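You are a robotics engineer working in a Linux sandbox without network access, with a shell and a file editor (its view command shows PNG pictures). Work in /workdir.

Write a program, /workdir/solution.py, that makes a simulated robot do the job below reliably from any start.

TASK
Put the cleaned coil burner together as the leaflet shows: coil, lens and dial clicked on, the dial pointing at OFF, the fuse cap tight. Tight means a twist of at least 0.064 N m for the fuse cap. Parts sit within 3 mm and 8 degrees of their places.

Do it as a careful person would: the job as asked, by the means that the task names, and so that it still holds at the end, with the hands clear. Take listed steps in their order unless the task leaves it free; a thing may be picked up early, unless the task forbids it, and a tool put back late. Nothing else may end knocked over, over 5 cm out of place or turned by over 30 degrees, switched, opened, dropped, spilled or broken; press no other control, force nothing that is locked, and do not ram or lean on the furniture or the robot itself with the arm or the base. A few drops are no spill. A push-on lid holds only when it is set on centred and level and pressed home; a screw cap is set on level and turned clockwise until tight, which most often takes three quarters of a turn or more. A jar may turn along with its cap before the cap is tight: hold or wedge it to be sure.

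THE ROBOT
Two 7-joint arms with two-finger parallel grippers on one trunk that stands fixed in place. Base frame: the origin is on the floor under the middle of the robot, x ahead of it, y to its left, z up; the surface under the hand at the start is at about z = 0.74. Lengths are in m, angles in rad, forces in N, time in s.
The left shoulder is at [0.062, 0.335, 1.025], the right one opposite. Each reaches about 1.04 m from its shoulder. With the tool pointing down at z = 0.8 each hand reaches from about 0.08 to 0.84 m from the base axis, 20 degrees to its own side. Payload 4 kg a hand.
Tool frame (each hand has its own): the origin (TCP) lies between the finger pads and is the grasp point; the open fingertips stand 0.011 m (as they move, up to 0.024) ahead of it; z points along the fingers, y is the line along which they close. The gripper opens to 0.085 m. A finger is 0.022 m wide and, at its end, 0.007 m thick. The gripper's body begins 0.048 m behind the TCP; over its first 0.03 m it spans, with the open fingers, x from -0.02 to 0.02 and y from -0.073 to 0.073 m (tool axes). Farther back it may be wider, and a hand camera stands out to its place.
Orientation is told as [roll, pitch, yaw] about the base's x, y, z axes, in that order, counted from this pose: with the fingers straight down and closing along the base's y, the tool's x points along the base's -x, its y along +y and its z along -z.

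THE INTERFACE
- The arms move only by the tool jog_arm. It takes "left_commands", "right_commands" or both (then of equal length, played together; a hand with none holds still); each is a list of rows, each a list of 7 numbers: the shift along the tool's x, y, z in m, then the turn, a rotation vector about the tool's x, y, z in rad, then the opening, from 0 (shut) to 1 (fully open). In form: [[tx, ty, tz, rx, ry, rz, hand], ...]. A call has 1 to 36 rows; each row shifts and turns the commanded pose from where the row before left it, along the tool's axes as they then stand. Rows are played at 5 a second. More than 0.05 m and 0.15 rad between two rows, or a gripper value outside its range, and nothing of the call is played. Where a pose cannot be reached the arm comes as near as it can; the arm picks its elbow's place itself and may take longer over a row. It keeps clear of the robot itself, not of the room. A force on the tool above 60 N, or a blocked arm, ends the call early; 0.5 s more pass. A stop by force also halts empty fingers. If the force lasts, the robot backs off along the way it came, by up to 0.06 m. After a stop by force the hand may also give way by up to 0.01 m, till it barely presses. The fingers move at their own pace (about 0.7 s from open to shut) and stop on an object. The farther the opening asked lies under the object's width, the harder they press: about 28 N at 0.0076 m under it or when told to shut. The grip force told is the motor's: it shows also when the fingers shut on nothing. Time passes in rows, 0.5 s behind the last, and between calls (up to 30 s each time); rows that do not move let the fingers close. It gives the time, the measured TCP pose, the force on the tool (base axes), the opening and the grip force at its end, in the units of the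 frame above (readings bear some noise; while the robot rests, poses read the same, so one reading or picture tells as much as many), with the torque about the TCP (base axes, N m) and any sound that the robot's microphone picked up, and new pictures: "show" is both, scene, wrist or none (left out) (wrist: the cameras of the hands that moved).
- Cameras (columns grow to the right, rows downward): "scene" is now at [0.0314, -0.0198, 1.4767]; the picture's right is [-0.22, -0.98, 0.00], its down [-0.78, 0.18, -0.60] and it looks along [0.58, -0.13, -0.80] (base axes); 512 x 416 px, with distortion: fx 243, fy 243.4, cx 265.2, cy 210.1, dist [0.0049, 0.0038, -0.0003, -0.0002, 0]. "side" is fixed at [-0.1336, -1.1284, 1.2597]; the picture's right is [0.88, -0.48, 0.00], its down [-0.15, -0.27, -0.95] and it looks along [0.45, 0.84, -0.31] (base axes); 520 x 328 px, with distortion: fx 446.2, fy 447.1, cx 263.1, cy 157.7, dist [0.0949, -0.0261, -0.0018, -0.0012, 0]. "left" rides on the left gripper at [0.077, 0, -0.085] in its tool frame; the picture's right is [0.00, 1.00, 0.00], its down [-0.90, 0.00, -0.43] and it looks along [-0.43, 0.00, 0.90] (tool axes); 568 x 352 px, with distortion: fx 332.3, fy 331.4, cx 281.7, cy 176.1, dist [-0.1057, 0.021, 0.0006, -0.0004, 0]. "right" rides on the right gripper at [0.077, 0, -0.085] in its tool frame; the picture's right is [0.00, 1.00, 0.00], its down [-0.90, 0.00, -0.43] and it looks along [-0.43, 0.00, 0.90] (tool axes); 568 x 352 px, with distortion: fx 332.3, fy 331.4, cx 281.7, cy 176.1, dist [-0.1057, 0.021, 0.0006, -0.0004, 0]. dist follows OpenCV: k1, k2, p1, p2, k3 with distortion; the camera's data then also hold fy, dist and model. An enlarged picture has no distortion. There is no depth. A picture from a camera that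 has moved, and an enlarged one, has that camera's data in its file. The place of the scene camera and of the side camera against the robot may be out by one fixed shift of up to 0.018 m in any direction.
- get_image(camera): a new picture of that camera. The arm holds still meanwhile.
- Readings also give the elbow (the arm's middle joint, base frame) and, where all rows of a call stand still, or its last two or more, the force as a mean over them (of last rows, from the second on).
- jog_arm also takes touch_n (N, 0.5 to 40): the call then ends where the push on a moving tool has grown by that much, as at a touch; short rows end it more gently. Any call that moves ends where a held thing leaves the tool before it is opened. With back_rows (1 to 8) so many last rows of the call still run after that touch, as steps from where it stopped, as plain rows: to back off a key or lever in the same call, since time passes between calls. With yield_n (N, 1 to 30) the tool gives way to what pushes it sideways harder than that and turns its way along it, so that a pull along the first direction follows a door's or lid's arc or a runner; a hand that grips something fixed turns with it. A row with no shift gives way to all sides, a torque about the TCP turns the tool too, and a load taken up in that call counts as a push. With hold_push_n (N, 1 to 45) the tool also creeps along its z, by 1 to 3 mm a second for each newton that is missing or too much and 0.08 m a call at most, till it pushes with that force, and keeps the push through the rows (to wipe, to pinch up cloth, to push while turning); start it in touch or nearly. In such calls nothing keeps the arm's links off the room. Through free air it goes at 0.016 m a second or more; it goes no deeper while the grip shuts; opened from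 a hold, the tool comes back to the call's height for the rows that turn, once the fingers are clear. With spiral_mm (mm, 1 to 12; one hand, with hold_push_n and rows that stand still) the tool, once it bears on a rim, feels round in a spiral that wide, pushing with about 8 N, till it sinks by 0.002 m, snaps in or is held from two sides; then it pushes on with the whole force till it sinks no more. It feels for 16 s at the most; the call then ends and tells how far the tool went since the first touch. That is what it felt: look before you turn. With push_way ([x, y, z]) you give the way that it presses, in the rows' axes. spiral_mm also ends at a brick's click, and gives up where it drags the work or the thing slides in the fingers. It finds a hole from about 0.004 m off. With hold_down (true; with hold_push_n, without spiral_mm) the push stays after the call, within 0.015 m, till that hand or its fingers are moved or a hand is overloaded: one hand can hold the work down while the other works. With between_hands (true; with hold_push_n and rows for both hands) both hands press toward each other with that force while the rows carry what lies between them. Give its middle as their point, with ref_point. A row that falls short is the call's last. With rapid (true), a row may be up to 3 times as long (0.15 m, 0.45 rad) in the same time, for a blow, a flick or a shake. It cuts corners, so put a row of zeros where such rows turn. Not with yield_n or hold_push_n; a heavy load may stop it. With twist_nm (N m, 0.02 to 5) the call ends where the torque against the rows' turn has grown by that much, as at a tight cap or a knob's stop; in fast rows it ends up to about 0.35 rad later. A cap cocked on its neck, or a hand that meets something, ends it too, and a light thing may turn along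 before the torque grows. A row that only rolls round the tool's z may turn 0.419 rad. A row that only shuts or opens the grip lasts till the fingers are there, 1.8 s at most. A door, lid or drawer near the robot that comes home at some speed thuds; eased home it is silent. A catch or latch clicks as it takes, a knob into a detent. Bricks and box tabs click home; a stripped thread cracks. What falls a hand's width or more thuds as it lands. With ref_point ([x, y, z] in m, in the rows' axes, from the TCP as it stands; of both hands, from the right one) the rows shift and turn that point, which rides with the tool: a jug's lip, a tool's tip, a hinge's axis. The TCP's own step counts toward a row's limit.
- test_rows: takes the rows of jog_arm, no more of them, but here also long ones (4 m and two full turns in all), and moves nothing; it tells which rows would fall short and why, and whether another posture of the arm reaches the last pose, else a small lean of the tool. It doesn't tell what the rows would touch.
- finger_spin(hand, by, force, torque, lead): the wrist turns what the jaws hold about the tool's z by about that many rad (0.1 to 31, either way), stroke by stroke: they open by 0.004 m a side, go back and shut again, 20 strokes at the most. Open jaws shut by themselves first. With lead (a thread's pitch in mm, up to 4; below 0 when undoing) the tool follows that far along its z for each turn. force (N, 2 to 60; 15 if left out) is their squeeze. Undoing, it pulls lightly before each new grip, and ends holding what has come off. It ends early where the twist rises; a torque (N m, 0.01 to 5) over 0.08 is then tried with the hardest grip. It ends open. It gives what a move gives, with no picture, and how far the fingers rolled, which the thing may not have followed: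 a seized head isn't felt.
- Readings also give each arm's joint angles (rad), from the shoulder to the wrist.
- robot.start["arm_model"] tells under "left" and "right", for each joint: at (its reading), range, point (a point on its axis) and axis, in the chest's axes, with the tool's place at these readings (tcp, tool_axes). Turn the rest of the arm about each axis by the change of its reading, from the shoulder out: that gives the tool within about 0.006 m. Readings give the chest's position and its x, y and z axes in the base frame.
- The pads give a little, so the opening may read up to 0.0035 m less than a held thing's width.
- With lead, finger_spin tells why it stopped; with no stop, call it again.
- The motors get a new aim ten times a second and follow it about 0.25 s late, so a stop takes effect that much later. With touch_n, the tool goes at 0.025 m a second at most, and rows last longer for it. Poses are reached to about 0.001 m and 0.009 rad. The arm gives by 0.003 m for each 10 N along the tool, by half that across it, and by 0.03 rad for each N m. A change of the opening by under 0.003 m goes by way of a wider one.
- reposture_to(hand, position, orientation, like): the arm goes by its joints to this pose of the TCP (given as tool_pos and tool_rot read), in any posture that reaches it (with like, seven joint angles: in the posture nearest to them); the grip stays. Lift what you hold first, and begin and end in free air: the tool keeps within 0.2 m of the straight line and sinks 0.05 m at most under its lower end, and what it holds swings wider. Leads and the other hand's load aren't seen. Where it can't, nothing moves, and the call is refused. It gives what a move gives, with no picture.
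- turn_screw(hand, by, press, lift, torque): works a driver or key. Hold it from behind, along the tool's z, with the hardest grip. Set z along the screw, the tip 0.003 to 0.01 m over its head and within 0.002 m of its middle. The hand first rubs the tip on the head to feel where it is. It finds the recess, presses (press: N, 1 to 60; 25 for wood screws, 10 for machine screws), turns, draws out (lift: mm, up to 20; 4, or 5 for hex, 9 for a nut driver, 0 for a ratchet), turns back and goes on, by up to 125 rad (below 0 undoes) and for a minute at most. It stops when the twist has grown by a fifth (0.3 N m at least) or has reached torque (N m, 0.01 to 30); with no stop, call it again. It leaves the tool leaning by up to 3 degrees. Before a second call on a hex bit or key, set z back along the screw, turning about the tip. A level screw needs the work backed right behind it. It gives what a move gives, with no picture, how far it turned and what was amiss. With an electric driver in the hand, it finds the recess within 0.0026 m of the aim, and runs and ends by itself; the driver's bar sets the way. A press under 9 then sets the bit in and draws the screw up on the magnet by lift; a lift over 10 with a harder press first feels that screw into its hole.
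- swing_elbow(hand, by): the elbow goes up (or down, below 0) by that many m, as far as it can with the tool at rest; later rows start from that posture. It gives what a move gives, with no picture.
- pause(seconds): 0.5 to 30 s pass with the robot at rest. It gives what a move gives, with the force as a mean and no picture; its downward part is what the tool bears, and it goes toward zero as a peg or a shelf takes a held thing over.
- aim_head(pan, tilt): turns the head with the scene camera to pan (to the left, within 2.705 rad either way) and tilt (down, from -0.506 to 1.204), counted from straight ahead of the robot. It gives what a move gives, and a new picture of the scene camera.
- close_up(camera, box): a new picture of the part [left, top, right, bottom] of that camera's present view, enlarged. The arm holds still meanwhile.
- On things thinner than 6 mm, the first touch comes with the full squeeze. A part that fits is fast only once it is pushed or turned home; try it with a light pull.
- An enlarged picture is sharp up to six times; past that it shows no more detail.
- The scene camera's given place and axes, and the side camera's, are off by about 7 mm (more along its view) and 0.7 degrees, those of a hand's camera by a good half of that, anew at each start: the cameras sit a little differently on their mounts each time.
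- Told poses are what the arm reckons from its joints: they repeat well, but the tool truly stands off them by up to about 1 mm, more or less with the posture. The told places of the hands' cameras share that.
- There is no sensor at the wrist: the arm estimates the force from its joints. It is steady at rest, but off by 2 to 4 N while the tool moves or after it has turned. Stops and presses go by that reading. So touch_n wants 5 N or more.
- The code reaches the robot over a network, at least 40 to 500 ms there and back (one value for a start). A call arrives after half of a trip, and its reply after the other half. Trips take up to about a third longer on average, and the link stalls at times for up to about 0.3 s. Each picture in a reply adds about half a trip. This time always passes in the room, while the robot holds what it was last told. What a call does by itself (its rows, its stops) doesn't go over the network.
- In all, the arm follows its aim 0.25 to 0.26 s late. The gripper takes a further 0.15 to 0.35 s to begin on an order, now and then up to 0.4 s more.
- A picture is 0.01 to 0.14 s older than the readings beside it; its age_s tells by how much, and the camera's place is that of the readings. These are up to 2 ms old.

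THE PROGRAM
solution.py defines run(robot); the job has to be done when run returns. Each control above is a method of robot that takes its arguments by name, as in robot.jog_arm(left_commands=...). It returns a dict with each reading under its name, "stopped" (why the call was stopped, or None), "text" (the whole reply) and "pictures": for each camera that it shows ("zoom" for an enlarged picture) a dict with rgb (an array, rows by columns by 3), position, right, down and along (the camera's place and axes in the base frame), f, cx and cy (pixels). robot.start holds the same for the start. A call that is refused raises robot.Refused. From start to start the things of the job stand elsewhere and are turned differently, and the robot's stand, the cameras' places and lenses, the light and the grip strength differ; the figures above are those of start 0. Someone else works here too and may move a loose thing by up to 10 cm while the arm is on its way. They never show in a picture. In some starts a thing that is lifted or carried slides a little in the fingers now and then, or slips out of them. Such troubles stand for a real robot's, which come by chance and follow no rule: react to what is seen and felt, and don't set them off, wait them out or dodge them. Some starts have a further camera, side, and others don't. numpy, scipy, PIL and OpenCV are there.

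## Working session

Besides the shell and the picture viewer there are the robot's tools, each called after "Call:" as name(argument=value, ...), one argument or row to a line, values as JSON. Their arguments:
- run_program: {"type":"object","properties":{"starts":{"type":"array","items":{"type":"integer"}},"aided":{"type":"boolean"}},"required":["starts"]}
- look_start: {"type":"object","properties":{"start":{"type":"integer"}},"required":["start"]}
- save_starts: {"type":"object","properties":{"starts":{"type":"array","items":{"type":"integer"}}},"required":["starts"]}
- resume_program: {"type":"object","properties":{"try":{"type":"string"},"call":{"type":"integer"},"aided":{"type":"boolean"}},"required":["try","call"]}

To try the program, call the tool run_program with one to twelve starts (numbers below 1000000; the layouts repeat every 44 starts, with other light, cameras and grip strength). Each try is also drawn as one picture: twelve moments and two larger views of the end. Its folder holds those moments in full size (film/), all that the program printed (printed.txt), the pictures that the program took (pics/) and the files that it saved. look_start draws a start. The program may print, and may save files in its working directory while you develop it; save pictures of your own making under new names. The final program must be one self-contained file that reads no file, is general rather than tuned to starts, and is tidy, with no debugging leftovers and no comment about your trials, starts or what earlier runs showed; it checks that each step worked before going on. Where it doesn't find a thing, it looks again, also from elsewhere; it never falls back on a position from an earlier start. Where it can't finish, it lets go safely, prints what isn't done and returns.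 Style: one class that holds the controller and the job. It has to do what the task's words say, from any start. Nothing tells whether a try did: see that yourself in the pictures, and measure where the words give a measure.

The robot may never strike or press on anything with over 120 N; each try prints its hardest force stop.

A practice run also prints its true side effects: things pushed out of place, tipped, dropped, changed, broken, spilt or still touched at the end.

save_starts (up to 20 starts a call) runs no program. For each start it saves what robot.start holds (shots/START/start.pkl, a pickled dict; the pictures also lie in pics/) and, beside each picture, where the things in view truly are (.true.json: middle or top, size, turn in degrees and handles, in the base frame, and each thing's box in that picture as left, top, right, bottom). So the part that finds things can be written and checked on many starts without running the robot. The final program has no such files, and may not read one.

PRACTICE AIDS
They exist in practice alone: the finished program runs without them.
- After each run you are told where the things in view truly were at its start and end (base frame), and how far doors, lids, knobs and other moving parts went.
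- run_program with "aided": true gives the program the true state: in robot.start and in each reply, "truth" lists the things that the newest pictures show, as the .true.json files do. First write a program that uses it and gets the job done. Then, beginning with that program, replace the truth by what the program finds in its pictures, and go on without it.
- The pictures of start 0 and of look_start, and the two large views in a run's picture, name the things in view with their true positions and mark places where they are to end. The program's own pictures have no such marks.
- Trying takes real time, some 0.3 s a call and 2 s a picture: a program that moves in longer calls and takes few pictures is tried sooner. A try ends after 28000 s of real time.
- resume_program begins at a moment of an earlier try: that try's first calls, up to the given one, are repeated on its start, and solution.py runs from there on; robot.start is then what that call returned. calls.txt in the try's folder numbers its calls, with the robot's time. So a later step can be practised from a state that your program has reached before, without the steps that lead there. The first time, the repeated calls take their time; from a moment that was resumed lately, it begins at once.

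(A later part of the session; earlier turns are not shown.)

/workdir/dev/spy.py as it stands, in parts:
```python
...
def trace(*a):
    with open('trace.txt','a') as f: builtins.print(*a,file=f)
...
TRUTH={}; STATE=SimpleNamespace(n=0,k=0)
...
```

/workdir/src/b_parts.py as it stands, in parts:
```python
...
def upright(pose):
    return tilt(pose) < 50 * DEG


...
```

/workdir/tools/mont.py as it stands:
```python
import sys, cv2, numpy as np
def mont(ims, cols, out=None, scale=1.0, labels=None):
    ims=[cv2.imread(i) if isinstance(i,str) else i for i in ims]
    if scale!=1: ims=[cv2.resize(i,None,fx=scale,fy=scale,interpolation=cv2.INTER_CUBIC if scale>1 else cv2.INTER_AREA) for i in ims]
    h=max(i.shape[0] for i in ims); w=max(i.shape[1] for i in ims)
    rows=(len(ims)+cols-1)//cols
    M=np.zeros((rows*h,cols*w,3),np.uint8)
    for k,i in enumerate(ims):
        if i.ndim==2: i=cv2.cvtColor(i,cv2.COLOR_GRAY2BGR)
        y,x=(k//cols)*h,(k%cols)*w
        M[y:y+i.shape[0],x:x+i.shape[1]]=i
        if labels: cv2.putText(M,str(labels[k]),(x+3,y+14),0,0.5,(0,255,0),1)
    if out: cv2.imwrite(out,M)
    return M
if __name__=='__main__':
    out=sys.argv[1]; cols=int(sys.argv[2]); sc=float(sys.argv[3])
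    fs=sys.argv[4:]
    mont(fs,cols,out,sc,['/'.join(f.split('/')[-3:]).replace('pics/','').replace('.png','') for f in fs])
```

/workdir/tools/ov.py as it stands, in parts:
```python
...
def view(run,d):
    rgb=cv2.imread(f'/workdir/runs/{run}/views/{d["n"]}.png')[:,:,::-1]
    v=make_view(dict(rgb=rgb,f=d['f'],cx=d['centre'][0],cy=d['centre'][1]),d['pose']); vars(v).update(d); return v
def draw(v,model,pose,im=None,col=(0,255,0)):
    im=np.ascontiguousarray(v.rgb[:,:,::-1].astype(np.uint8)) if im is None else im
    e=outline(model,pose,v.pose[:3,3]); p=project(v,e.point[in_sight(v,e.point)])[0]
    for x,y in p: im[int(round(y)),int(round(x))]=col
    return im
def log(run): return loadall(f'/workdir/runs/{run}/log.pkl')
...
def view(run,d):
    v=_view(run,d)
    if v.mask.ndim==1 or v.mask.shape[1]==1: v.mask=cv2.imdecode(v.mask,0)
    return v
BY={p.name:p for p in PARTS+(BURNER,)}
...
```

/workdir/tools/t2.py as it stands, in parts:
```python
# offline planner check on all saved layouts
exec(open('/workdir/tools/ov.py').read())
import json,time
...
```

View /workdir/runs/011_start1/film.png

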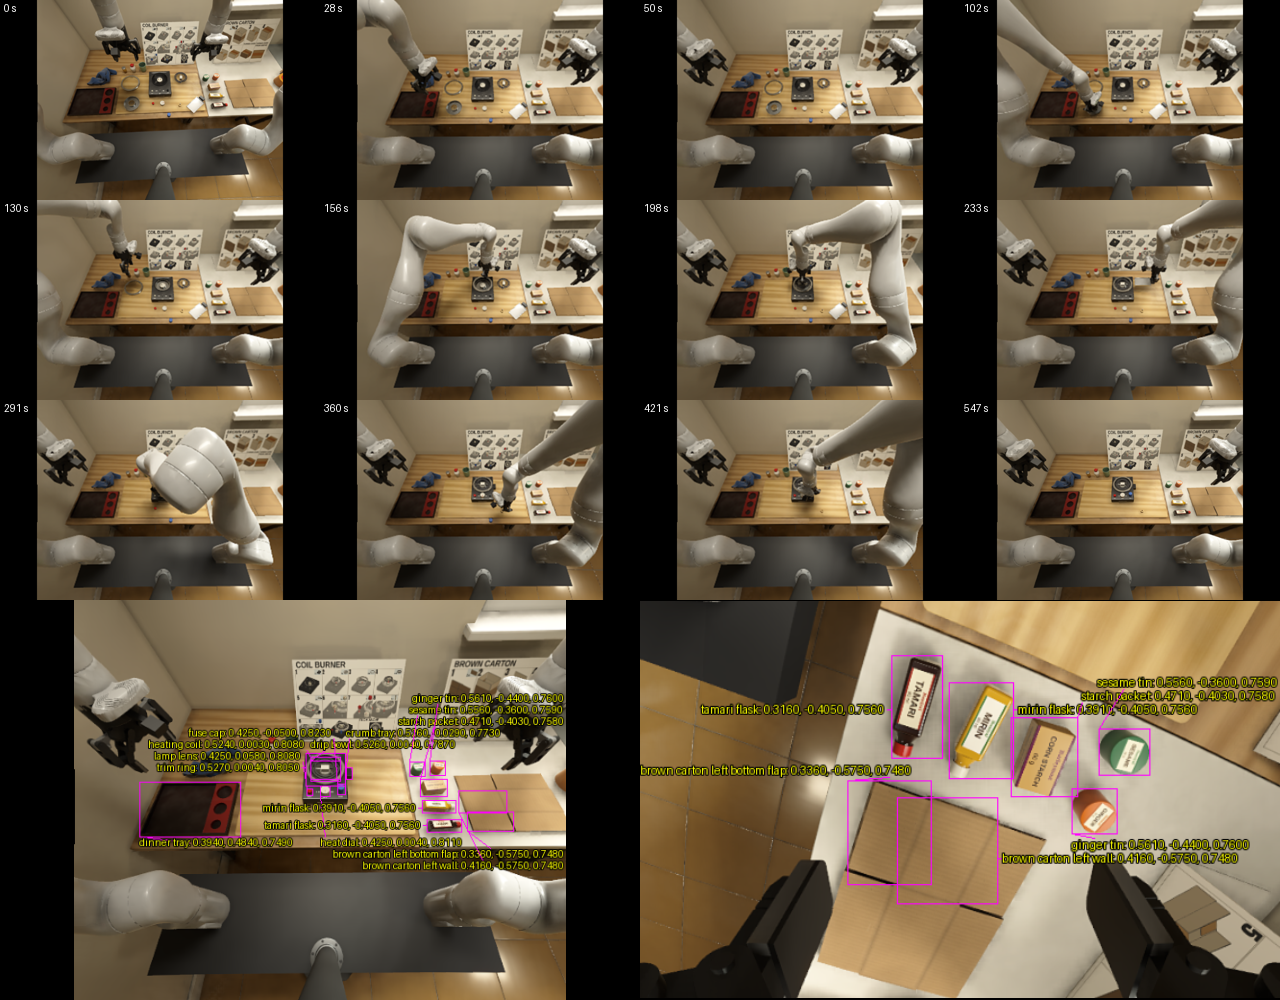

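```bash
cd /workdir; cat > tools/s.sh <<'E'
#!/bin/sh
# s.sh run from to  : compact trace between call numbers
awk -v a=$2 -v b=$3 '/^[0-9]/{n=$1} n>=a&&n<=b' runs/$1/trace.txt | grep -v "close_up\|test_rows  every" | grep -v "${4:-ZZZZ}" | sed -E "s/^([0-9]+ [a-z_]+(<[a-z_]+)?)[^ ]*/\1/; s/\{'touch_n': ([0-9]+)\}/T\1/; s/stopped in row ([0-9]+) \([a-z ]*\): /r\1 /; s/, /,/g; s/^ +TRUTH/   T/" | { if [ -z "$Q" ]; then sed 's/ q \[[^]]*\]//'; else cat; fi; } | cut -c1-${W:-200}
E
chmod +x tools/s.sh; W=500 tools/s.sh 011_start1 247 270; echo; grep -n "PUSH\|PRINT\|FINAL" runs/011_start[023]/trace.txt | cut -c10-330 | head -30
```

```text
247 screw_down<try_to_fit t456.4 r [424.9,-50.5,849.2] [0.005,-0.005,1.145] F [1.0,-1.0,-0.7] o 0.0352 0.0 {'by': 7.0,'force': 15,'torque': 0.12,'lead': 1.25} ['fingers rolled: 6.999','strokes: 3']
   T fuse cap [0.425,-0.05,0.824] 89.0 0 [0.81,0.837]
248 screw_down<try_to_fit t488.9 r [424.8,-50.2,849.1] [-0.002,-0.01,0.422] F [0.6,1.6,0.5] o 0.0348 0.0 {'by': 7.0,'force': 15,'torque': 0.12,'lead': 1.25} ['fingers rolled: 6.999','strokes: 3']
249 align<screw_down t490.3 r [424.8,-49.9,845.9] [0.002,-0.002,0.423] F [1.5,2.3,0.4] o 0.0348 0.0  
   T fuse cap [0.425,-0.05,0.823] 172.0 0 [0.809,0.836]
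250 screw_down<try_to_fit t528.9 r [424.7,-50.1,845.7] [-0.007,-0.005,2.782] F [2.4,-0.5,-2.6] o 0.0344 0.0 {'by': 7.0,'force': 15,'torque': 0.12,'lead': 1.25} ['fingers rolled: 4.625','strokes: 4','stopped: the twist at the wrist rose to the torque asked for']
251 set_jaw<release t529.9 r [424.7,-50.1,845.7] [-0.007,-0.005,2.782] F [2.4,-0.7,-2.6] o 0.0344 0.0  
252 release<screw_down t531.2 r [424.0,-50.8,899.3] [-0.007,-0.004,2.78] F [1.3,-2.8,-1.6] o 0.0344 0.1  
253 look_at<out_of_place t537.2 r [488.3,1.5,952.5] [-0.002,-0.002,-1.044] F [0.0,-0.4,-1.6] o 0.0852 0.0  
  BURN 254 0.89 err(-0.4 -0.2 -0.6 t0 h-0)
  SITS 255 fuse cap True 0.93 [0.2 -0.1 0.9 h0.1 t0.2] seat err(-0.4 -0.0 -1.1 t0)
256 look_at<out_of_place t540.0 r [487.3,0.6,951.3] [0.002,0.004,-1.051] F [1.7,-0.3,-1.3] o 0.0852 0.1  
  BURN 257 0.90 err(-0.3 -0.2 -0.6 t0 h-0)
  SITS 258 trim ring True 0.91 [0.9 -0.5 -0.3 h0.0 t0.4] seat err(-1.2 -0.2 -0.1 t0)
  SITS 259 heating coil True 0.73 [0.2 0.0 0.5 h-0.3 t0.4] seat err(-0.5 -1.4 -0.8 t0 h1)
  SITS 260 crumb tray True 1.00 [0.3 -0.1 -0.9 h0.1 t0.3] seat err(-0.3 -0.2 0.9 t0 h-0)
  SITS 261 heat dial True 0.93 [0.4 -0.1 0.7 h-0.5 t0.4] seat err(-0.3 0.1 -1.0 t0 h-0)
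  SITS 262 lamp lens True 0.98 [0.3 -0.1 0.3 h0.0 t0.3] seat err(-0.1 0.1 -1.4 t0)
263 use t546.0 r [359.3,-379.5,1080.6] [0.0,0.002,-1.197] F [0.8,-0.7,-1.2] o 0.0852 0.2  
264 park<use t547.3 r [359.8,-380.4,1080.6] [-0.004,0.0,-1.197] F [0.8,0.3,-2.0] o 0.0852 0.1  
  PRINT The burner is assembled.
  FINAL bowl(0.0 -0.0 0.5 t0) ring(-1.0 0.0 0.5 t0) coil(-0.3 -1.2 -0.2 t0 h1) tray(0.0 0.0 1.5 t0 h0) dial(0.0 0.0 -0.4 t0 h0) lens(0.0 -0.0 -0.8 t0) fuse(0.0 0.0 0.0 t0) cap(0.1 0.0 -0.5 t0)

start0/trace.txt:96:  PRINT The trim ring: it no longer lies where it was seen.
start0/trace.txt:160:  PRINT The heating coil: stopped in row 8 (right hand): the held thing left the tool; the commanded pose is now the measured one.
start0/trace.txt:185:  PRINT The heating coil: stopped in row 10 (right hand): the held thing left the tool; the commanded pose is now the measured one.
start0/trace.txt:288:  PUSH 19 slid 0.3 [25.0 -193.0 13.1 h0.2 t0.2] err(0.7 -0.3 0.6 t1 h-0)
start0/trace.txt:294:  PUSH 43 slid 1.5 [25.7 -147.9 12.4 h0.7 t0.2] err(0.4 0.1 -0.0 t1 h-0)
start0/trace.txt:300:  PUSH 46 slid 3.7 [28.3 -99.7 12.1 h0.7 t0.3] err(-0.1 0.3 0.6 t1 h-1)
start0/trace.txt:310:  PUSH 11 slid 1.9 [22.2 -92.1 12.1 h-0.6 t0.2] err(-0.2 0.2 0.4 t1 h-0)
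start0/trace.txt:492:  PRINT The burner is assembled.
start0/trace.txt:493:  FINAL bowl(-1.0 0.6 0.5 t0) ring(0.0 -0.4 0.5 t0) coil(-0.3 -1.6 -0.2 t0 h1) tray(1.4 2.6 1.5 t0 h0) dial(0.0 -0.7 -0.4 t0 h0) lens(-0.0 -0.7 -0.8 t0) fuse(0.1 -0.6 0.0 t0) cap(-0.9 -0.6 -0.5 t0)
start2/trace.txt:187:  PUSH 19 slid 0.2 [24.9 -192.3 13.4 h-0.2 t0.2] err(-0.2 -0.0 1.1 t1 h-0)
start2/trace.txt:192:  PUSH 42 slid 2.9 [28.7 -150.9 13.3 h0.3 t0.2] err(0.6 0.1 1.0 t1 h-0)
start2/trace.txt:201:  PUSH 49 slid 1.1 [26.1 -102.9 13.1 h0.5 t0.2] err(0.8 -0.7 0.7 t1 h0)
start2/trace.txt:213:  PUSH 14 slid 3.4 [24.5 -99.7 13.6 h0.1 t0.5] err(0.1 -1.2 0.8 t1 h-0)
start2/trace.txt:226:  PRINT The crumb tray: it is not seen on its seat.
start2/trace.txt:272:  PRINT The crumb tray: no grip on it is within reach.
start2/trace.txt:288:  PRINT The crumb tray: no grip on it is within reach.
start2/trace.txt:306:  PRINT The crumb tray: a pose was out of the arm's reach.
start2/trace.txt:320:  PRINT The crumb tray: no grip on it is within reach.
start2/trace.txt:338:  PRINT The crumb tray: a pose was out of the arm's reach.
start2/trace.txt:356:  PRINT The crumb tray: a pose was out of the arm's reach.
start2/trace.txt:374:  PRINT The crumb tray: a pose was out of the arm's reach.
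start2/trace.txt:392:  PRINT The crumb tray: a pose was out of the arm's reach.
start2/trace.txt:410:  PRINT The crumb tray: a pose was out of the arm's reach.
start2/trace.txt:413:  PRINT Stopped: no way was found to fit the crumb tray.
start2/trace.txt:416:  PRINT Not fitted: crumb tray, heat dial, lamp lens, fuse, fuse cap.
start2/trace.txt:417:  FINAL bowl(-1.0 0.6 0.5 t0) ring(-1.0 1.6 0.5 t0) coil(-0.3 -0.6 -0.2 t0 h0) tray(1.4 7.6 1.5 t0 h0) dial(103.0 -9.7 50.6 t0 h-156) lens(134.0 -1.7 50.3 t0) fuse(90.1 86.4 50.0 t0) cap(108.1 47.4 59.5 t0)
start3/trace.txt:230:  PUSH 19 slid 0.2 [24.1 -193.7 13.3 h-0.1 t0.4] err(-0.6 -0.3 -0.5 t1 h-0)
start3/trace.txt:235:  PUSH 44 slid 0.2 [23.9 -150.0 13.2 h-0.1 t0.5] err(-0.4 -0.3 -0.7 t1 h-0)
start3/trace.txt:240:  PUSH 48 slid 0.4 [22.9 -101.9 13.7 h-0.2 t0.5] err(-0.9 -0.9 -0.2 t1 h-0)
start3/trace.txt:246:  PUSH 13 slid 1.3 [23.6 -91.9 12.7 h-0.6 t0.1] err(-0.6 -0.6 -0.6 t0 h-0)
```

```bash
cd /workdir; Q=1 W=330 tools/s.sh 011_start2 112 160
```

```text
112 set_jaw<pick t211.5 r [249.5,-317.0,783.8] [0.0,-0.443,-2.559] F [1.3,-0.1,1.9] o 0.04 28.4 q [-0.1,2.3,0.3,0.7,0.1]  
   T crumb tray [0.476,-0.2,0.84] -90.0 0 [0.828,0.853]
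113 carry_to<slide_in t215.6 r [476.5,-253.7,862.3] [-0.003,-0.445,-1.571] F [-0.9,-0.2,-1.5] o 0.04 28.7 q [-0.2,1.7,0.6,1.1,0.7]  
  GRIP 114 crumb tray 0.70/0.76 [-0.2,-0.0,-0.1,-0.1,8.9,6.8] err(0.8 0.1 0.6 t0 h-0)
   T crumb tray [0.475,-0.2,0.776] -90.0 0 [0.763,0.788]
115 advance<carry_to t220.4 r [475.2,-254.4,797.6] [-0.005,-0.445,-1.571] F [-1.3,-0.3,0.5] o 0.04 28.3 q [-0.2,1.8,0.6,1.0,0.6] T11 
   T crumb tray [0.477,-0.2,0.775] -90.0 0 [0.762,0.787]
116 slide_in<try_to_fit t221.9 r [476.5,-254.4,796.4] [-0.005,-0.445,-1.571] F [-0.2,-0.7,-2.3] o 0.04 28.8 q [-0.2,1.8,0.6,1.0,0.6]  
  GRIP 117 crumb tray 0.80/0.80 [-0.1,-0.0,0.1,2.1,6.1,0.8] err(-0.0 -0.6 0.5 t0 h-0)
118 align<slide_in t223.9 r [476.6,-253.7,796.9] [0.005,-0.464,-1.565] F [-0.4,-0.3,0.5] o 0.04 28.9 q [-0.2,1.8,0.7,1.0,0.6]  
119 align<slide_in t225.2 r [475.6,-254.8,796.9] [-0.005,-0.456,-1.562] F [-0.6,0.0,1.2] o 0.04 29.0 q [-0.2,1.8,0.7,1.0,0.6]  
120 align<slide_in t226.5 r [476.6,-253.7,796.5] [-0.005,-0.456,-1.571] F [-0.3,0.7,2.1] o 0.04 28.3 q [-0.2,1.8,0.7,1.0,0.6]  
   T crumb tray [0.477,-0.181,0.774] -90.0 1 [0.761,0.787]
122 advance<push_tray t228.8 r [476.6,-234.4,796.8] [-0.005,-0.456,-1.571] F [-0.5,-0.3,-2.1] o 0.04 28.8 q [-0.2,1.7,0.6,1.0,0.6] T11 
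  PUSH 19 slid 0.2 [24.9 -192.3 13.4 h-0.2 t0.2] err(-0.2 -0.0 1.1 t1 h-0)
   T crumb tray [0.476,-0.139,0.774] -90.0 1 [0.761,0.787]
125 advance<push_tray t232.4 r [476.4,-192.3,796.7] [-0.005,-0.456,-1.571] F [-1.4,-1.0,-0.2] o 0.04 28.5 q [-0.2,1.7,0.6,1.1,0.6] T11 
  PUSH 42 slid 2.9 [28.7 -150.9 13.3 h0.3 t0.2] err(0.6 0.1 1.0 t1 h-0)
   T crumb tray [0.474,-0.139,0.774] -91.0 1 [0.761,0.788]
127 align<slide_in t234.2 r [472.9,-192.6,796.9] [0.004,-0.461,-1.587] F [3.4,-0.1,0.0] o 0.04 28.7 q [-0.2,1.7,0.6,1.1,0.5]  
128 align<slide_in t235.5 r [473.1,-192.2,796.4] [0.003,-0.458,-1.583] F [5.5,-0.4,-0.1] o 0.04 28.8 q [-0.2,1.7,0.6,1.1,0.5]  
129 align<slide_in t236.8 r [472.6,-192.4,796.5] [0.006,-0.456,-1.587] F [6.7,0.0,-0.8] o 0.04 29.0 q [-0.2,1.7,0.6,1.1,0.5]  
   T crumb tray [0.472,-0.09,0.774] -91.0 1 [0.761,0.787]
131 advance<push_tray t240.2 r [472.1,-144.0,796.5] [0.003,-0.459,-1.581] F [5.8,-3.1,2.0] o 0.04 28.7 q [-0.2,1.6,0.6,1.1,0.5] T11 
  PUSH 49 slid 1.1 [26.1 -102.9 13.1 h0.5 t0.2] err(0.8 -0.7 0.7 t1 h0)
133 align<slide_in t242.0 r [470.8,-143.2,796.1] [-0.002,-0.457,-1.585] F [5.1,-1.0,1.1] o 0.04 29.0 q [-0.2,1.6,0.6,1.1,0.5]  
134 align<slide_in t243.3 r [469.9,-143.5,796.0] [-0.002,-0.456,-1.588] F [5.3,0.1,0.3] o 0.04 28.5 q [-0.2,1.6,0.6,1.1,0.5]  
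   T crumb tray [0.47,-0.086,0.774] -91.0 1 [0.761,0.787]
   T heating coil [0.471,-0.045,0.808] -91.0 0 [0.798,0.817]
136 advance<push_tray t245.3 r [469.3,-139.7,796.0] [-0.002,-0.459,-1.59] F [0.2,-0.4,0.6] o 0.04 29.2 q [-0.2,1.6,0.6,1.1,0.5] T11 ["r4 TOUCH"]
   T drip bowl [0.474,-0.043,0.787] -24.0 0 [0.778,0.797]
   T crumb tray [0.471,-0.084,0.774] -91.0 1 [0.761,0.788]
   T coil burner [0.449,-0.042,0.784] -91.0 0 [0.75,0.818]
137 advance<push_tray t246.9 r [470.0,-137.3,797.0] [-0.004,-0.466,-1.588] F [-1.5,0.3,-1.4] o 0.04 28.7 q [-0.2,1.5,0.6,1.2,0.5] T11 ["r4 TOUCH"]
  PUSH 14 slid 3.4 [24.5 -99.7 13.6 h0.1 t0.5] err(0.1 -1.2 0.8 t1 h-0)
139 set_jaw<release t248.8 r [470.2,-136.9,796.9] [-0.002,-0.464,-1.588] F [-0.2,-0.6,0.3] o 0.048 0.0 q [-0.2,1.5,0.6,1.2,0.5]  
140 release<try_to_fit t250.7 r [470.0,-136.7,899.3] [-0.003,-0.463,-1.588] F [-0.3,-0.4,-1.3] o 0.048 0.0 q [-0.3,1.5,0.5,1.4,0.6]  
141 look_at<out_of_place t254.4 r [433.9,-44.1,951.4] [0.0,-0.002,-1.054] F [-0.4,1.1,0.2] o 0.0851 0.0 q [-0.6,1.6,0.3,1.1,1.2]  
  BURN 142 0.90 err(0.1 -0.0 -0.2 t0 h-0)
  SITS 143 crumb tray False 0.21 [-0.5 0.1 -2.8 h-0.3 t0.4] seat err(1.4 7.5 1.4 t0 h-0)
144 look_at<out_of_place t259.9 r [447.2,-53.3,952.0] [-0.002,-0.002,3.03] F [0.1,1.9,0.8] o 0.0851 0.1 q [-0.0,1.5,0.0,1.1,-0.7]  
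  BURN 145 0.89 err(0.2 0.3 -0.2 t0 h-0)
  SITS 146 crumb tray False 0.21 [-0.5 0.1 0.9 h-0.3 t0.3] seat err(1.6 7.8 1.3 t0 h-0)
  PRINT The crumb tray: it is not seen on its seat.
147 set_jaw<release t261.5 r [447.2,-53.3,952.0] [-0.002,-0.002,3.032] F [0.5,1.7,0.5] o 0.0851 0.0 q [-0.0,1.5,0.0,1.1,-0.7]  
148 release<let_go t262.4 r [446.7,-52.8,961.6] [-0.002,-0.002,3.032] F [0.5,0.5,-0.5] o 0.0851 0.1 q [-0.0,1.5,0.0,1.1,-0.7]  
149 look_at<inspect t267.2 r [436.7,-20.0,982.9] [0.002,0.002,-1.053] F [-1.0,0.1,0.3] o 0.0851 0.0 q [-0.6,1.4,0.3,1.3,1.2]  
  CAND burner 0.44 err(0.2 2.8 -0.2 t0 h1) 0.12 err(12.7 27.8 -0.2 t0 h19) 0.12 err(-19.8 -19.7 -0.2 t0 h-17)
  REC 151 burner [449.0 -42.2 750.0 h-1.1 t0.0] 0.84 err(0.0 -0.2 -0.0 t0 h-0) 0.9s
152 look_at<inspect t271.3 r [460.6,-60.7,974.0] [0.001,0.0,-1.147] F [-1.0,0.9,-0.5] o 0.0851 0.1 q [-0.5,1.5,0.3,1.2,1.2]  
  CAND crumb tray 0.19 err(-14.9 23.8 39.0 t0 h7) 0.17 err(-52.4 6.3 39.0 t0 h91) 0.16 err(10.1 18.8 39.0 t0 h-17)
  REC 154 crumb tray [453.1 7.4 796.9 h176.9 t5.1] 0.39 err(-19.8 33.9 38.1 t0 h178) 2.6s
  REC 155 crumb tray [477.3 -74.0 816.8 h89.0 t0.0] 0.43 err(-50.7 10.0 55.8 t0 h90) 5.6s
  REC 156 crumb tray [464.7 -115.7 803.6 h-0.5 t0.0] 0.35 err(-5.9 24.2 42.6 t0 h1) 5.1s
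157 look_at<inspect t291.6 r [494.6,-74.6,973.7] [0.0,-0.002,-2.749] F [-0.2,2.4,-0.6] o 0.0851 0.0 q [-0.1,1.4,0.1,1.2,-0.2]  
  CAND crumb tray 0.18 err(-47.4 3.8 39.0 t0 h91) 0.18 err(17.6 16.3 39.0 t0 h1) 0.17 err(30.1 48.8 39.0 t0 h127)
  REC 159 crumb tray [478.4 -87.9 788.2 h86.1 t8.1] 0.42 err(-47.5 -2.3 34.4 t0 h87) 4.2s
  REC 160 crumb tray [497.0 -120.7 818.4 h4.5 t16.1] 0.34 err(20.4 20.1 49.6 t0 h5) 5.7s
```

```bash
cd /workdir; for s in 0 2 3; do echo == $s; grep "GRIP\|HOVER\|LOWERED\|REC\|CAL" runs/011_start$s/trace.txt | head -$([ $s = 2 ] && echo 20 || echo 70) | sed 's/, /,/g; s/^ *//' | cut -c1-120; done
```

```text
== 0
CAL right 0.99 [-1.77 -0.25 -3.37 -0.05  5.32  4.4 ]
REC 17 burner [501.5 -94.9 750.3 h-0.1 t0.0] 0.86 err(-0.5 1.1 0.3 t0 h-0) 1.3s
CAL left 0.98 [ 0.9  -1.71 -1.28  1.61 -0.91 -3.5 ]
REC 34 drip bowl [346.9 138.0 750.1 h-0.0 t0.0] 0.98 err(-0.1 -0.0 0.6 t0) 0.4s
HOVER 39 drip bowl 0.99 t0 err(0.0 -0.2 0.6 t0)
GRIP 43 drip bowl 0.95/0.95 [0.0,-0.1,0.4,0.3,-1.1,0.0] err(-0.9 -0.6 -0.2 t0)
GRIP 47 drip bowl 0.95/0.95 [-0.0,0.0,-0.0,0.3,0.0,0.0] err(-0.7 -0.5 0.2 t0)
LOWERED drip bowl [24.2 -1.1 27.9 h67.6 t0.1] snap False
REC 57 trim ring [520.7 103.7 749.9 h0.0 t0.0] 1.00 err(-0.3 -0.3 0.4 t0) 0.2s
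HOVER 62 trim ring 0.07 t4 err(34.9 -36.5 2.7 t0)
REC 67 burner [501.5 -96.3 749.7 h-0.2 t0.0] 0.82 err(-0.5 -0.3 -0.3 t0 h-0) 0.8s
REC 70 trim ring [484.9 139.4 749.8 h0.0 t0.0] 0.99 err(-0.1 0.4 0.3 t0) 0.1s
HOVER 75 trim ring 0.97 t0 err(0.0 -0.2 0.4 t0)
GRIP 79 trim ring 0.87/0.87 [-0.4,-0.4,0.1,-1.1,-0.4,0.0] err(-0.7 -0.5 -0.5 t0)
GRIP 83 trim ring 0.88/0.88 [0.0,-0.1,-0.1,0.3,1.6,-0.0] err(-0.6 -0.3 -0.7 t0)
LOWERED trim ring [23.3 0.1 51.2 h-179.9 t0.3] snap False
REC 94 heating coil [554.8 -268.7 750.8 h35.9 t0.0] 0.90 err(0.3 0.2 0.3 t0 h-0) 0.7s
HOVER 99 heating coil 0.93 t0 err(0.6 -0.2 0.0 t0 h-0)
LOWERED heating coil [48.5 -136.4 80.8 h28.8 t0.3] snap False
REC 107 burner [501.3 -94.9 750.3 h-0.1 t0.0] 0.88 err(-0.7 1.1 0.3 t0 h-0) 1.1s
REC 110 heating coil [555.5 -262.8 750.4 h31.5 t0.0] 0.90 err(-0.3 0.1 -0.1 t0 h-0) 1.1s
HOVER 115 heating coil 0.91 t0 err(0.1 -0.3 0.3 t0 h0)
LOWERED heating coil [39.1 -85.2 79.8 h16.7 t0.4] snap False
REC 123 burner [501.5 -94.9 750.2 h-0.1 t0.0] 0.88 err(-0.5 1.1 0.2 t0 h-0) 1.0s
REC 126 heating coil [554.4 -263.7 750.9 h33.4 t0.0] 0.85 err(-0.3 0.2 0.4 t0 h-1) 1.2s
HOVER 131 heating coil 0.81 t0 err(0.7 -0.3 0.3 t0 h-1)
GRIP 136 heating coil 0.51/0.51 [-0.1,-0.1,0.3,-0.2,-6.1,-3.6] err(0.2 -0.1 0.9 t0 h-0)
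GRIP 140 heating coil 0.51/0.51 [0.1,-0.0,0.0,0.5,2.9,-4.1] err(0.6 -0.5 0.2 t0 h0)
LOWERED heating coil [23.6 -0.4 47.8 h-0.2 t0.3] snap True
REC 150 crumb tray [428.3 -365.0 751.0 h84.2 t0.0] 0.95 err(-0.4 0.8 1.0 t0 h0) 0.6s
HOVER 155 crumb tray 0.57 t0 err(-1.1 0.4 -1.1 t0 h1)
GRIP 160 crumb tray 0.76/0.76 [1.1,0.0,-0.3,-0.4,45.9,0.3] err(0.3 1.1 1.5 t5 h0)
REC 169 crumb tray [460.3 -351.5 750.4 h-0.2 t0.0] 0.95 err(-0.5 0.5 0.4 t0 h-0) 1.0s
HOVER 174 crumb tray 0.76 t0 err(-0.8 -3.0 -3.8 t0 h0)
GRIP 179 crumb tray 0.72/0.80 [2.2,-0.2,-2.5,-1.1,23.6,10.7] err(-0.2 -0.4 0.3 t0 h-1)
GRIP 183 crumb tray 0.81/0.81 [0.5,0.1,-0.8,-0.3,-12.1,-1.5] err(-0.0 0.3 -0.4 t2 h-0)
REC 209 heat dial [332.6 -95.8 749.6 h54.8 t0.0] 0.95 err(-0.4 0.2 -0.7 t0 h-0) 0.4s
HOVER 214 heat dial 0.86 t0 err(-0.2 0.7 0.7 t0 h-0)
GRIP 218 heat dial 0.73/0.73 [-0.1,-0.1,-0.0,0.3,-8.0,-10.1] err(-0.5 0.3 1.0 t0 h0)
GRIP 222 heat dial 0.74/0.74 [-0.0,0.0,0.0,-0.0,0.7,-1.9] err(0.2 0.6 1.1 t0 h-0)
LOWERED heat dial [-76.8 -0.3 50.9 h-0.1 t0.2] snap True
REC 231 lamp lens [346.3 22.6 750.2 h-1.0 t0.0] 0.98 err(-0.7 0.6 0.4 t0) 0.2s
HOVER 236 lamp lens 1.00 t0 err(-0.3 0.5 0.9 t0)
GRIP 240 lamp lens 0.64/0.65 [0.3,-0.0,-0.4,0.1,1.9,-0.0] err(-0.2 0.2 0.1 t0)
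GRIP 244 lamp lens 0.64/0.69 [0.0,-0.0,-0.1,0.1,-0.4,0.0] err(-0.6 0.4 0.6 t0)
LOWERED lamp lens [-76.8 53.9 51.3 h-67.4 t0.1] snap True
REC 254 fuse [330.8 -230.2 750.3 h-1.6 t0.0] 0.89 err(-0.2 0.8 0.3 t0) 0.4s
HOVER 259 fuse 0.92 t0 err(-0.3 -1.2 -2.1 t0)
GRIP 264 fuse 0.94/0.98 [0.4,-0.1,-0.4,3.7,22.6,-1.3] err(0.3 -1.0 -1.9 t0)
GRIP 268 fuse 0.93/0.95 [0.2,0.0,-0.3,-0.2,-0.9,-0.1] err(-0.2 -0.7 -0.9 t2)
LOWERED fuse [-76.8 -54.5 48.2 h-89.7 t0.4] snap False
REC 278 fuse cap [363.8 -191.5 750.6 h-0.6 t0.0] 0.97 err(-0.2 0.5 1.1 t0) 0.3s
HOVER 283 fuse cap 1.00 t0 err(-0.5 0.6 1.7 t0)
GRIP 287 fuse cap 0.71/0.75 [0.0,-0.0,0.1,0.4,-6.2,0.0] err(-0.6 0.2 1.7 t0)
GRIP 291 fuse cap 0.71/0.73 [-0.0,0.0,-0.0,0.2,-1.4,0.0] err(-0.2 0.1 1.5 t0)
LOWERED fuse cap [-77.1 -54.3 63.3 h-112.2 t0.2] snap False
== 2
CAL right 0.99 [ 0.35  0.15  2.6   2.61  5.45 -0.4 ]
REC 17 burner [452.2 -45.6 750.1 h-0.0 t0.0] 0.87 err(0.2 0.4 0.1 t0 h-0) 0.8s
CAL left 0.93 [ 3.87  1.43  2.72  7.46 -1.33  1.48]
REC 34 drip bowl [279.6 126.8 750.3 h0.0 t0.0] 0.96 err(-0.4 0.8 0.8 t0) 0.5s
HOVER 39 drip bowl 0.95 t0 err(-0.8 0.2 0.6 t0)
GRIP 43 drip bowl 0.94/0.94 [-0.1,-0.1,0.0,-0.8,-0.3,-0.1] err(-0.5 -0.4 -0.5 t0)
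GRIP 47 drip bowl 0.95/0.95 [-0.0,-0.0,-0.0,0.0,-0.4,0.0] err(-0.5 0.0 -0.4 t0)
LOWERED drip bowl [24.5 -0.2 28.1 h67.3 t0.1] snap False
REC 57 trim ring [470.3 153.9 749.9 h0.0 t0.0] 0.98 err(-0.7 -0.1 0.4 t0) 0.3s
HOVER 62 trim ring 0.97 t0 err(-1.1 -0.2 0.5 t0)
GRIP 66 trim ring 0.80/0.80 [0.1,-0.6,0.1,-2.1,-1.6,0.0] err(-0.6 -0.1 -0.6 t0)
GRIP 70 trim ring 0.82/0.82 [0.0,-0.1,-0.0,-0.5,1.5,0.0] err(-1.0 0.4 -0.1 t0)
LOWERED trim ring [24.1 0.0 51.3 h-135.1 t0.4] snap False
REC 82 heating coil [475.5 -211.5 750.3 h73.3 t0.0] 0.95 err(1.0 -0.4 -0.2 t0 h-1) 0.5s
HOVER 87 heating coil 0.84 t0 err(0.8 -0.3 -0.4 t0 h0)
GRIP 91 heating coil 0.55/0.55 [-0.1,-0.1,-0.0,-0.2,-4.9,-2.1] err(0.3 -1.1 -0.1 t0 h-0)
GRIP 95 heating coil 0.49/0.49 [0.1,-0.0,0.0,0.7,5.1,1.6] err(0.4 -0.7 -0.3 t0 h0)
LOWERED heating coil [23.7 0.3 48.2 h0.0 t0.2] snap True
REC 105 crumb tray [247.4 -318.8 750.1 h-56.4 t0.0] 0.93 err(-0.1 -0.2 0.1 t0 h-0) 0.8s
HOVER 110 crumb tray 0.77 t0 err(-0.3 -0.4 -0.2 t0 h-1)
== 3
CAL left 0.89 [ 0.45 -1.75  1.35 -4.17  2.67  6.42]
CAL left 0.86 [ 0.6  -1.74  1.13 -4.4   2.27  6.73]
CAL left 0.95 [ 0.46 -1.74  1.35 -4.2   2.4   6.85]
REC 29 burner [502.5 52.9 749.6 h0.1 t0.0] 0.83 err(0.5 -1.1 -0.4 t0 h0) 0.9s
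REC 41 drip bowl [370.8 295.1 750.1 h0.0 t0.0] 0.98 err(0.8 -0.9 0.6 t0) 0.4s
HOVER 46 drip bowl 0.96 t0 err(0.9 -0.4 0.5 t0)
GRIP 51 drip bowl 0.93/0.93 [-0.3,-0.1,-0.1,-0.5,-0.3,0.0] err(0.5 -0.8 -0.6 t0)
GRIP 55 drip bowl 0.91/0.91 [0.0,-0.0,-0.0,0.3,0.1,-0.0] err(0.4 -1.0 -0.0 t0)
LOWERED drip bowl [25.0 -0.6 27.8 h67.5 t0.0] snap False
REC 64 trim ring [538.0 275.3 749.3 h-0.0 t0.0] 1.00 err(1.0 -0.7 -0.2 t0) 0.2s
HOVER 69 trim ring 0.98 t0 err(0.5 -0.1 0.1 t0)
GRIP 74 trim ring 0.84/0.84 [0.9,0.3,0.1,0.4,-1.4,-0.0] err(1.0 -0.3 -0.4 t0)
GRIP 78 trim ring 0.83/0.83 [0.0,-0.0,0.0,0.3,1.1,-0.0] err(0.6 -0.1 -0.7 t0)
LOWERED trim ring [23.6 0.6 51.9 h67.3 t0.6] snap False
CAL right 0.99 [-2.62  4.18  5.08 -0.81 -2.79  2.1 ]
REC 96 heating coil [538.1 -126.9 750.4 h94.8 t0.0] 0.93 err(0.5 -1.0 -0.1 t0 h-0) 0.7s
HOVER 101 heating coil 0.78 t0 err(1.0 -0.0 -0.1 t0 h1)
GRIP 106 heating coil 0.53/0.53 [-0.1,-0.1,0.1,-0.5,-2.2,3.9] err(-0.2 -2.3 0.5 t0 h0)
GRIP 110 heating coil 0.55/0.55 [-0.0,0.0,0.1,-0.4,-2.2,-0.1] err(0.2 -2.3 0.2 t0 h-0)
LOWERED heating coil [23.9 -0.2 48.3 h-0.1 t0.1] snap True
REC 119 crumb tray [400.0 -168.3 750.3 h125.2 t0.0] 0.95 err(-0.6 -1.1 0.3 t0 h0) 1.1s
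HOVER 127 crumb tray 0.73 t0 err(-1.4 -1.8 -2.1 t0 h0)
GRIP 133 crumb tray 0.66/0.66 [0.8,0.2,-1.3,-2.3,5.5,-8.3] err(-0.8 0.9 -1.5 t0 h0)
REC 141 crumb tray [460.4 -206.2 750.1 h-0.4 t0.0] 0.98 err(-0.2 -1.2 0.1 t0 h-0) 0.7s
HOVER 146 crumb tray 0.97 t0 err(-0.3 -0.9 -0.4 t0 h-0)
GRIP 150 crumb tray 0.77/0.77 [-0.0,-0.0,0.3,0.8,6.3,-3.2] err(-0.3 -1.3 -0.2 t0 h0)
GRIP 153 crumb tray 0.82/0.82 [0.0,0.0,-0.3,0.6,-3.3,0.5] err(-0.9 -0.8 -0.5 t1 h-0)
REC 174 heat dial [290.4 38.8 749.8 h170.5 t0.0] 0.94 err(0.4 -1.2 -0.5 t0 h1) 0.6s
HOVER 179 heat dial 0.95 t0 err(-0.4 -0.5 0.8 t0 h0)
GRIP 184 heat dial 0.69/0.69 [0.1,0.1,0.3,0.5,-9.1,6.4] err(-0.4 -1.2 0.2 t0 h-0)
GRIP 188 heat dial 0.71/0.71 [-0.0,0.0,0.0,0.5,-0.8,2.9] err(-0.5 -0.6 0.1 t1 h-1)
LOWERED heat dial [-77.2 -0.3 51.3 h-0.0 t0.7] snap True
REC 200 lamp lens [300.3 161.4 749.4 h-1.9 t0.0] 0.97 err(0.3 -0.6 -0.4 t0) 0.4s
HOVER 205 lamp lens 1.00 t0 err(0.5 -0.2 -0.0 t0)
GRIP 209 lamp lens 0.60/0.64 [0.0,0.1,0.3,-0.1,-5.4,-0.0] err(0.6 0.2 -0.3 t0)
GRIP 213 lamp lens 0.63/0.73 [-0.8,0.6,-0.1,0.6,-115.2,1.3] err(0.3 0.3 -1.0 t1)
LOWERED lamp lens [-76.7 54.3 49.7 h67.7 t0.6] snap True
REC 226 fuse [330.5 -81.9 749.8 h0.7 t0.0] 0.92 err(-0.5 -0.9 -0.2 t0) 0.4s
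HOVER 231 fuse 0.90 t0 err(-0.5 -0.9 0.6 t0)
GRIP 235 fuse 0.80/0.90 [-6.1,-0.2,4.9,-0.4,-72.9,-0.1] err(2.3 3.2 -4.3 t1)
GRIP 240 fuse 0.93/0.93 [-0.2,-0.0,0.2,-0.2,-0.8,-0.1] err(1.7 2.6 -4.1 t4)
GRIP 245 fuse 0.89/0.92 [-0.2,-0.0,0.2,0.2,0.5,0.2] err(2.2 2.7 -5.0 t3)
LOWERED fuse [-75.2 -49.1 45.4 h67.5 t0.6] snap False
REC 257 fuse cap [339.8 20.2 750.5 h-1.4 t0.0] 1.00 err(-0.1 -0.8 1.0 t0) 0.2s
HOVER 262 fuse cap 1.00 t0 err(0.1 -0.6 1.2 t0)
GRIP 266 fuse cap 0.79/0.82 [-0.1,-0.1,-0.2,0.3,2.2,0.2] err(0.2 -0.4 0.8 t0)
GRIP 270 fuse cap 0.83/0.84 [-0.0,-0.0,0.0,0.9,-4.5,0.2] err(-0.0 -0.1 0.8 t0)
LOWERED fuse cap [-77.3 -53.5 63.2 h44.8 t0.2] snap False
```

```bash
cd /workdir; W=230 tools/s.sh 011_start0 96 120 CAND
```

```text
96 pick<try_to_fit t222.1 r [554.9,-269.3,824.6] [0.002,-0.002,-0.941] F [-1.3,1.1,-1.5] o 0.0308 0.0  
97 advance<pick t224.3 r [554.9,-268.4,803.3] [0.002,-0.002,-0.943] F [1.5,-0.9,1.1] o 0.0308 0.0 T11 
98 pick<try_to_fit t225.8 r [555.1,-268.4,803.5] [0.004,-0.002,-0.943] F [1.4,-0.5,1.7] o 0.0308 0.1  
  HOVER 99 heating coil 0.93 t0 err(0.6 -0.2 0.0 t0 h-0)
100 advance<pick t229.2 r [554.7,-269.1,778.9] [0.002,-0.002,-0.943] F [0.4,1.3,-1.2] o 0.0308 0.2 T11 
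101 set_jaw<pick t230.7 r [554.7,-269.1,779.0] [0.004,-0.002,-0.943] F [-1.3,2.3,-0.9] o 0.0201 27.6  
   T heating coil [0.555,-0.266,0.76] -58.0 0 [0.75,0.769]
102 carry_to<lower_on t233.1 r [549.9,-232.4,859.0] [0.003,0.003,-1.07] F [-2.2,4.8,-2.8] o 0.0 22.8  ['r8 the held thing left the tool; the commanded pose is now the measured one']
  LOWERED heating coil [48.5 -136.4 80.8 h28.8 t0.3] snap False
  PRINT The heating coil: r8 the held thing left the tool; the commanded pose is now the measured one.
103 set_jaw<release t234.6 r [550.4,-235.2,858.8] [0.004,0.002,-1.072] F [-1.5,2.3,-1.5] o 0.008 0.0  
104 release<let_go t236.1 r [550.4,-234.8,899.8] [0.004,0.002,-1.072] F [-0.7,1.5,-2.7] o 0.008 0.1  
105 look_at<inspect t239.7 r [493.1,-72.4,982.8] [0.002,0.0,-1.202] F [-1.0,1.4,-0.9] o 0.0847 0.1  
  REC 107 burner [501.3 -94.9 750.3 h-0.1 t0.0] 0.88 err(-0.7 1.1 0.3 t0 h-0) 1.1s
108 look_at<inspect t246.1 r [547.7,-207.4,1039.2] [-0.002,0.0,-1.489] F [-0.3,1.0,-2.3] o 0.0847 0.0  
  REC 110 heating coil [555.5 -262.8 750.4 h31.5 t0.0] 0.90 err(-0.3 0.1 -0.1 t0 h-0) 1.1s
  PLAN heating coil right cost 0.06 seat True yaw -1.02 tilt 0.00 yaw -1.57 tilt 0.00 1.5s
112 pick<try_to_fit t252.8 r [554.3,-262.9,825.0] [-0.005,-0.002,-1.03] F [-3.3,2.2,-2.2] o 0.0308 0.0  
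113 advance<pick t255.0 r [556.3,-262.7,802.3] [-0.005,-0.002,-1.032] F [-0.7,-1.4,2.7] o 0.0308 0.0 T11 
114 pick<try_to_fit t256.6 r [555.2,-263.4,802.7] [0.007,0.0,-1.015] F [0.6,-3.1,1.4] o 0.0308 0.1  
  HOVER 115 heating coil 0.91 t0 err(0.1 -0.3 0.3 t0 h0)
116 advance<pick t259.8 r [555.2,-263.3,780.2] [0.007,0.0,-1.015] F [0.4,1.5,3.1] o 0.0308 0.0 T11 
117 set_jaw<pick t261.3 r [555.2,-263.2,780.3] [0.007,0.0,-1.015] F [0.2,0.6,2.0] o 0.0201 27.4  
   T heating coil [0.554,-0.267,0.76] -56.0 0 [0.75,0.769]
118 carry_to<lower_on t264.2 r [540.3,-179.8,859.6] [0.0,0.001,-1.276] F [-0.4,2.3,0.2] o 0.0 22.4  ['r10 the held thing left the tool; the commanded pose is now the measured one']
  LOWERED heating coil [39.1 -85.2 79.8 h16.7 t0.4] snap False
  PRINT The heating coil: r10 the held thing left the tool; the commanded pose is now the measured one.
119 set_jaw<release t265.8 r [541.0,-182.5,859.8] [0.0,-0.002,-1.278] F [-1.2,3.4,0.7] o 0.008 0.1  
120 release<let_go t267.4 r [540.8,-182.4,900.4] [0.0,0.0,-1.278] F [0.9,2.7,-1.9] o 0.008 0.0  
```

```bash
cd /workdir; cat > tools/v1.py <<'E'
# v1.py run:n run:n ...  -> v/a.png with the fitted outline
exec(open('/workdir/tools/ov.py').read())
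ims=[]; L={}
for a in sys.argv[1:]:
    run,n=a.split(':'); L.setdefault(run,log(run))
    es=[e for e in L[run] if e['view']['n']==int(n) and 'out' in e]
    if es: e=es[-1]; v=view(run,e['view']); p=BY[e['part']]; im=draw(v,{'grip':p.whole,'sits':p.fitted}.get(e['kind'],p.model if upright(e['out'][0]) else p.whole),e['out'][0])
    else: im=cv2.imread(f'/workdir/runs/{run}/views/{n}.png')
    im=cv2.resize(im,(568,352)) if im.shape[1]!=568 else im
    cv2.putText(im,a,(4,14),0,.45,(0,255,255)); ims.append(im)
if len(ims)%2 and len(ims)>1: ims.append(ims[0]*0)
cv2.imwrite('/workdir/v/a.png',np.vstack([np.hstack(ims[i:i+2]) for i in range(0,len(ims),2)]))
E
python3 tools/v1.py 011_start1:200 011_start1:205 011_start3:235 011_start3:213 011_start0:174 011_start2:95
```

```text
(no output)
```

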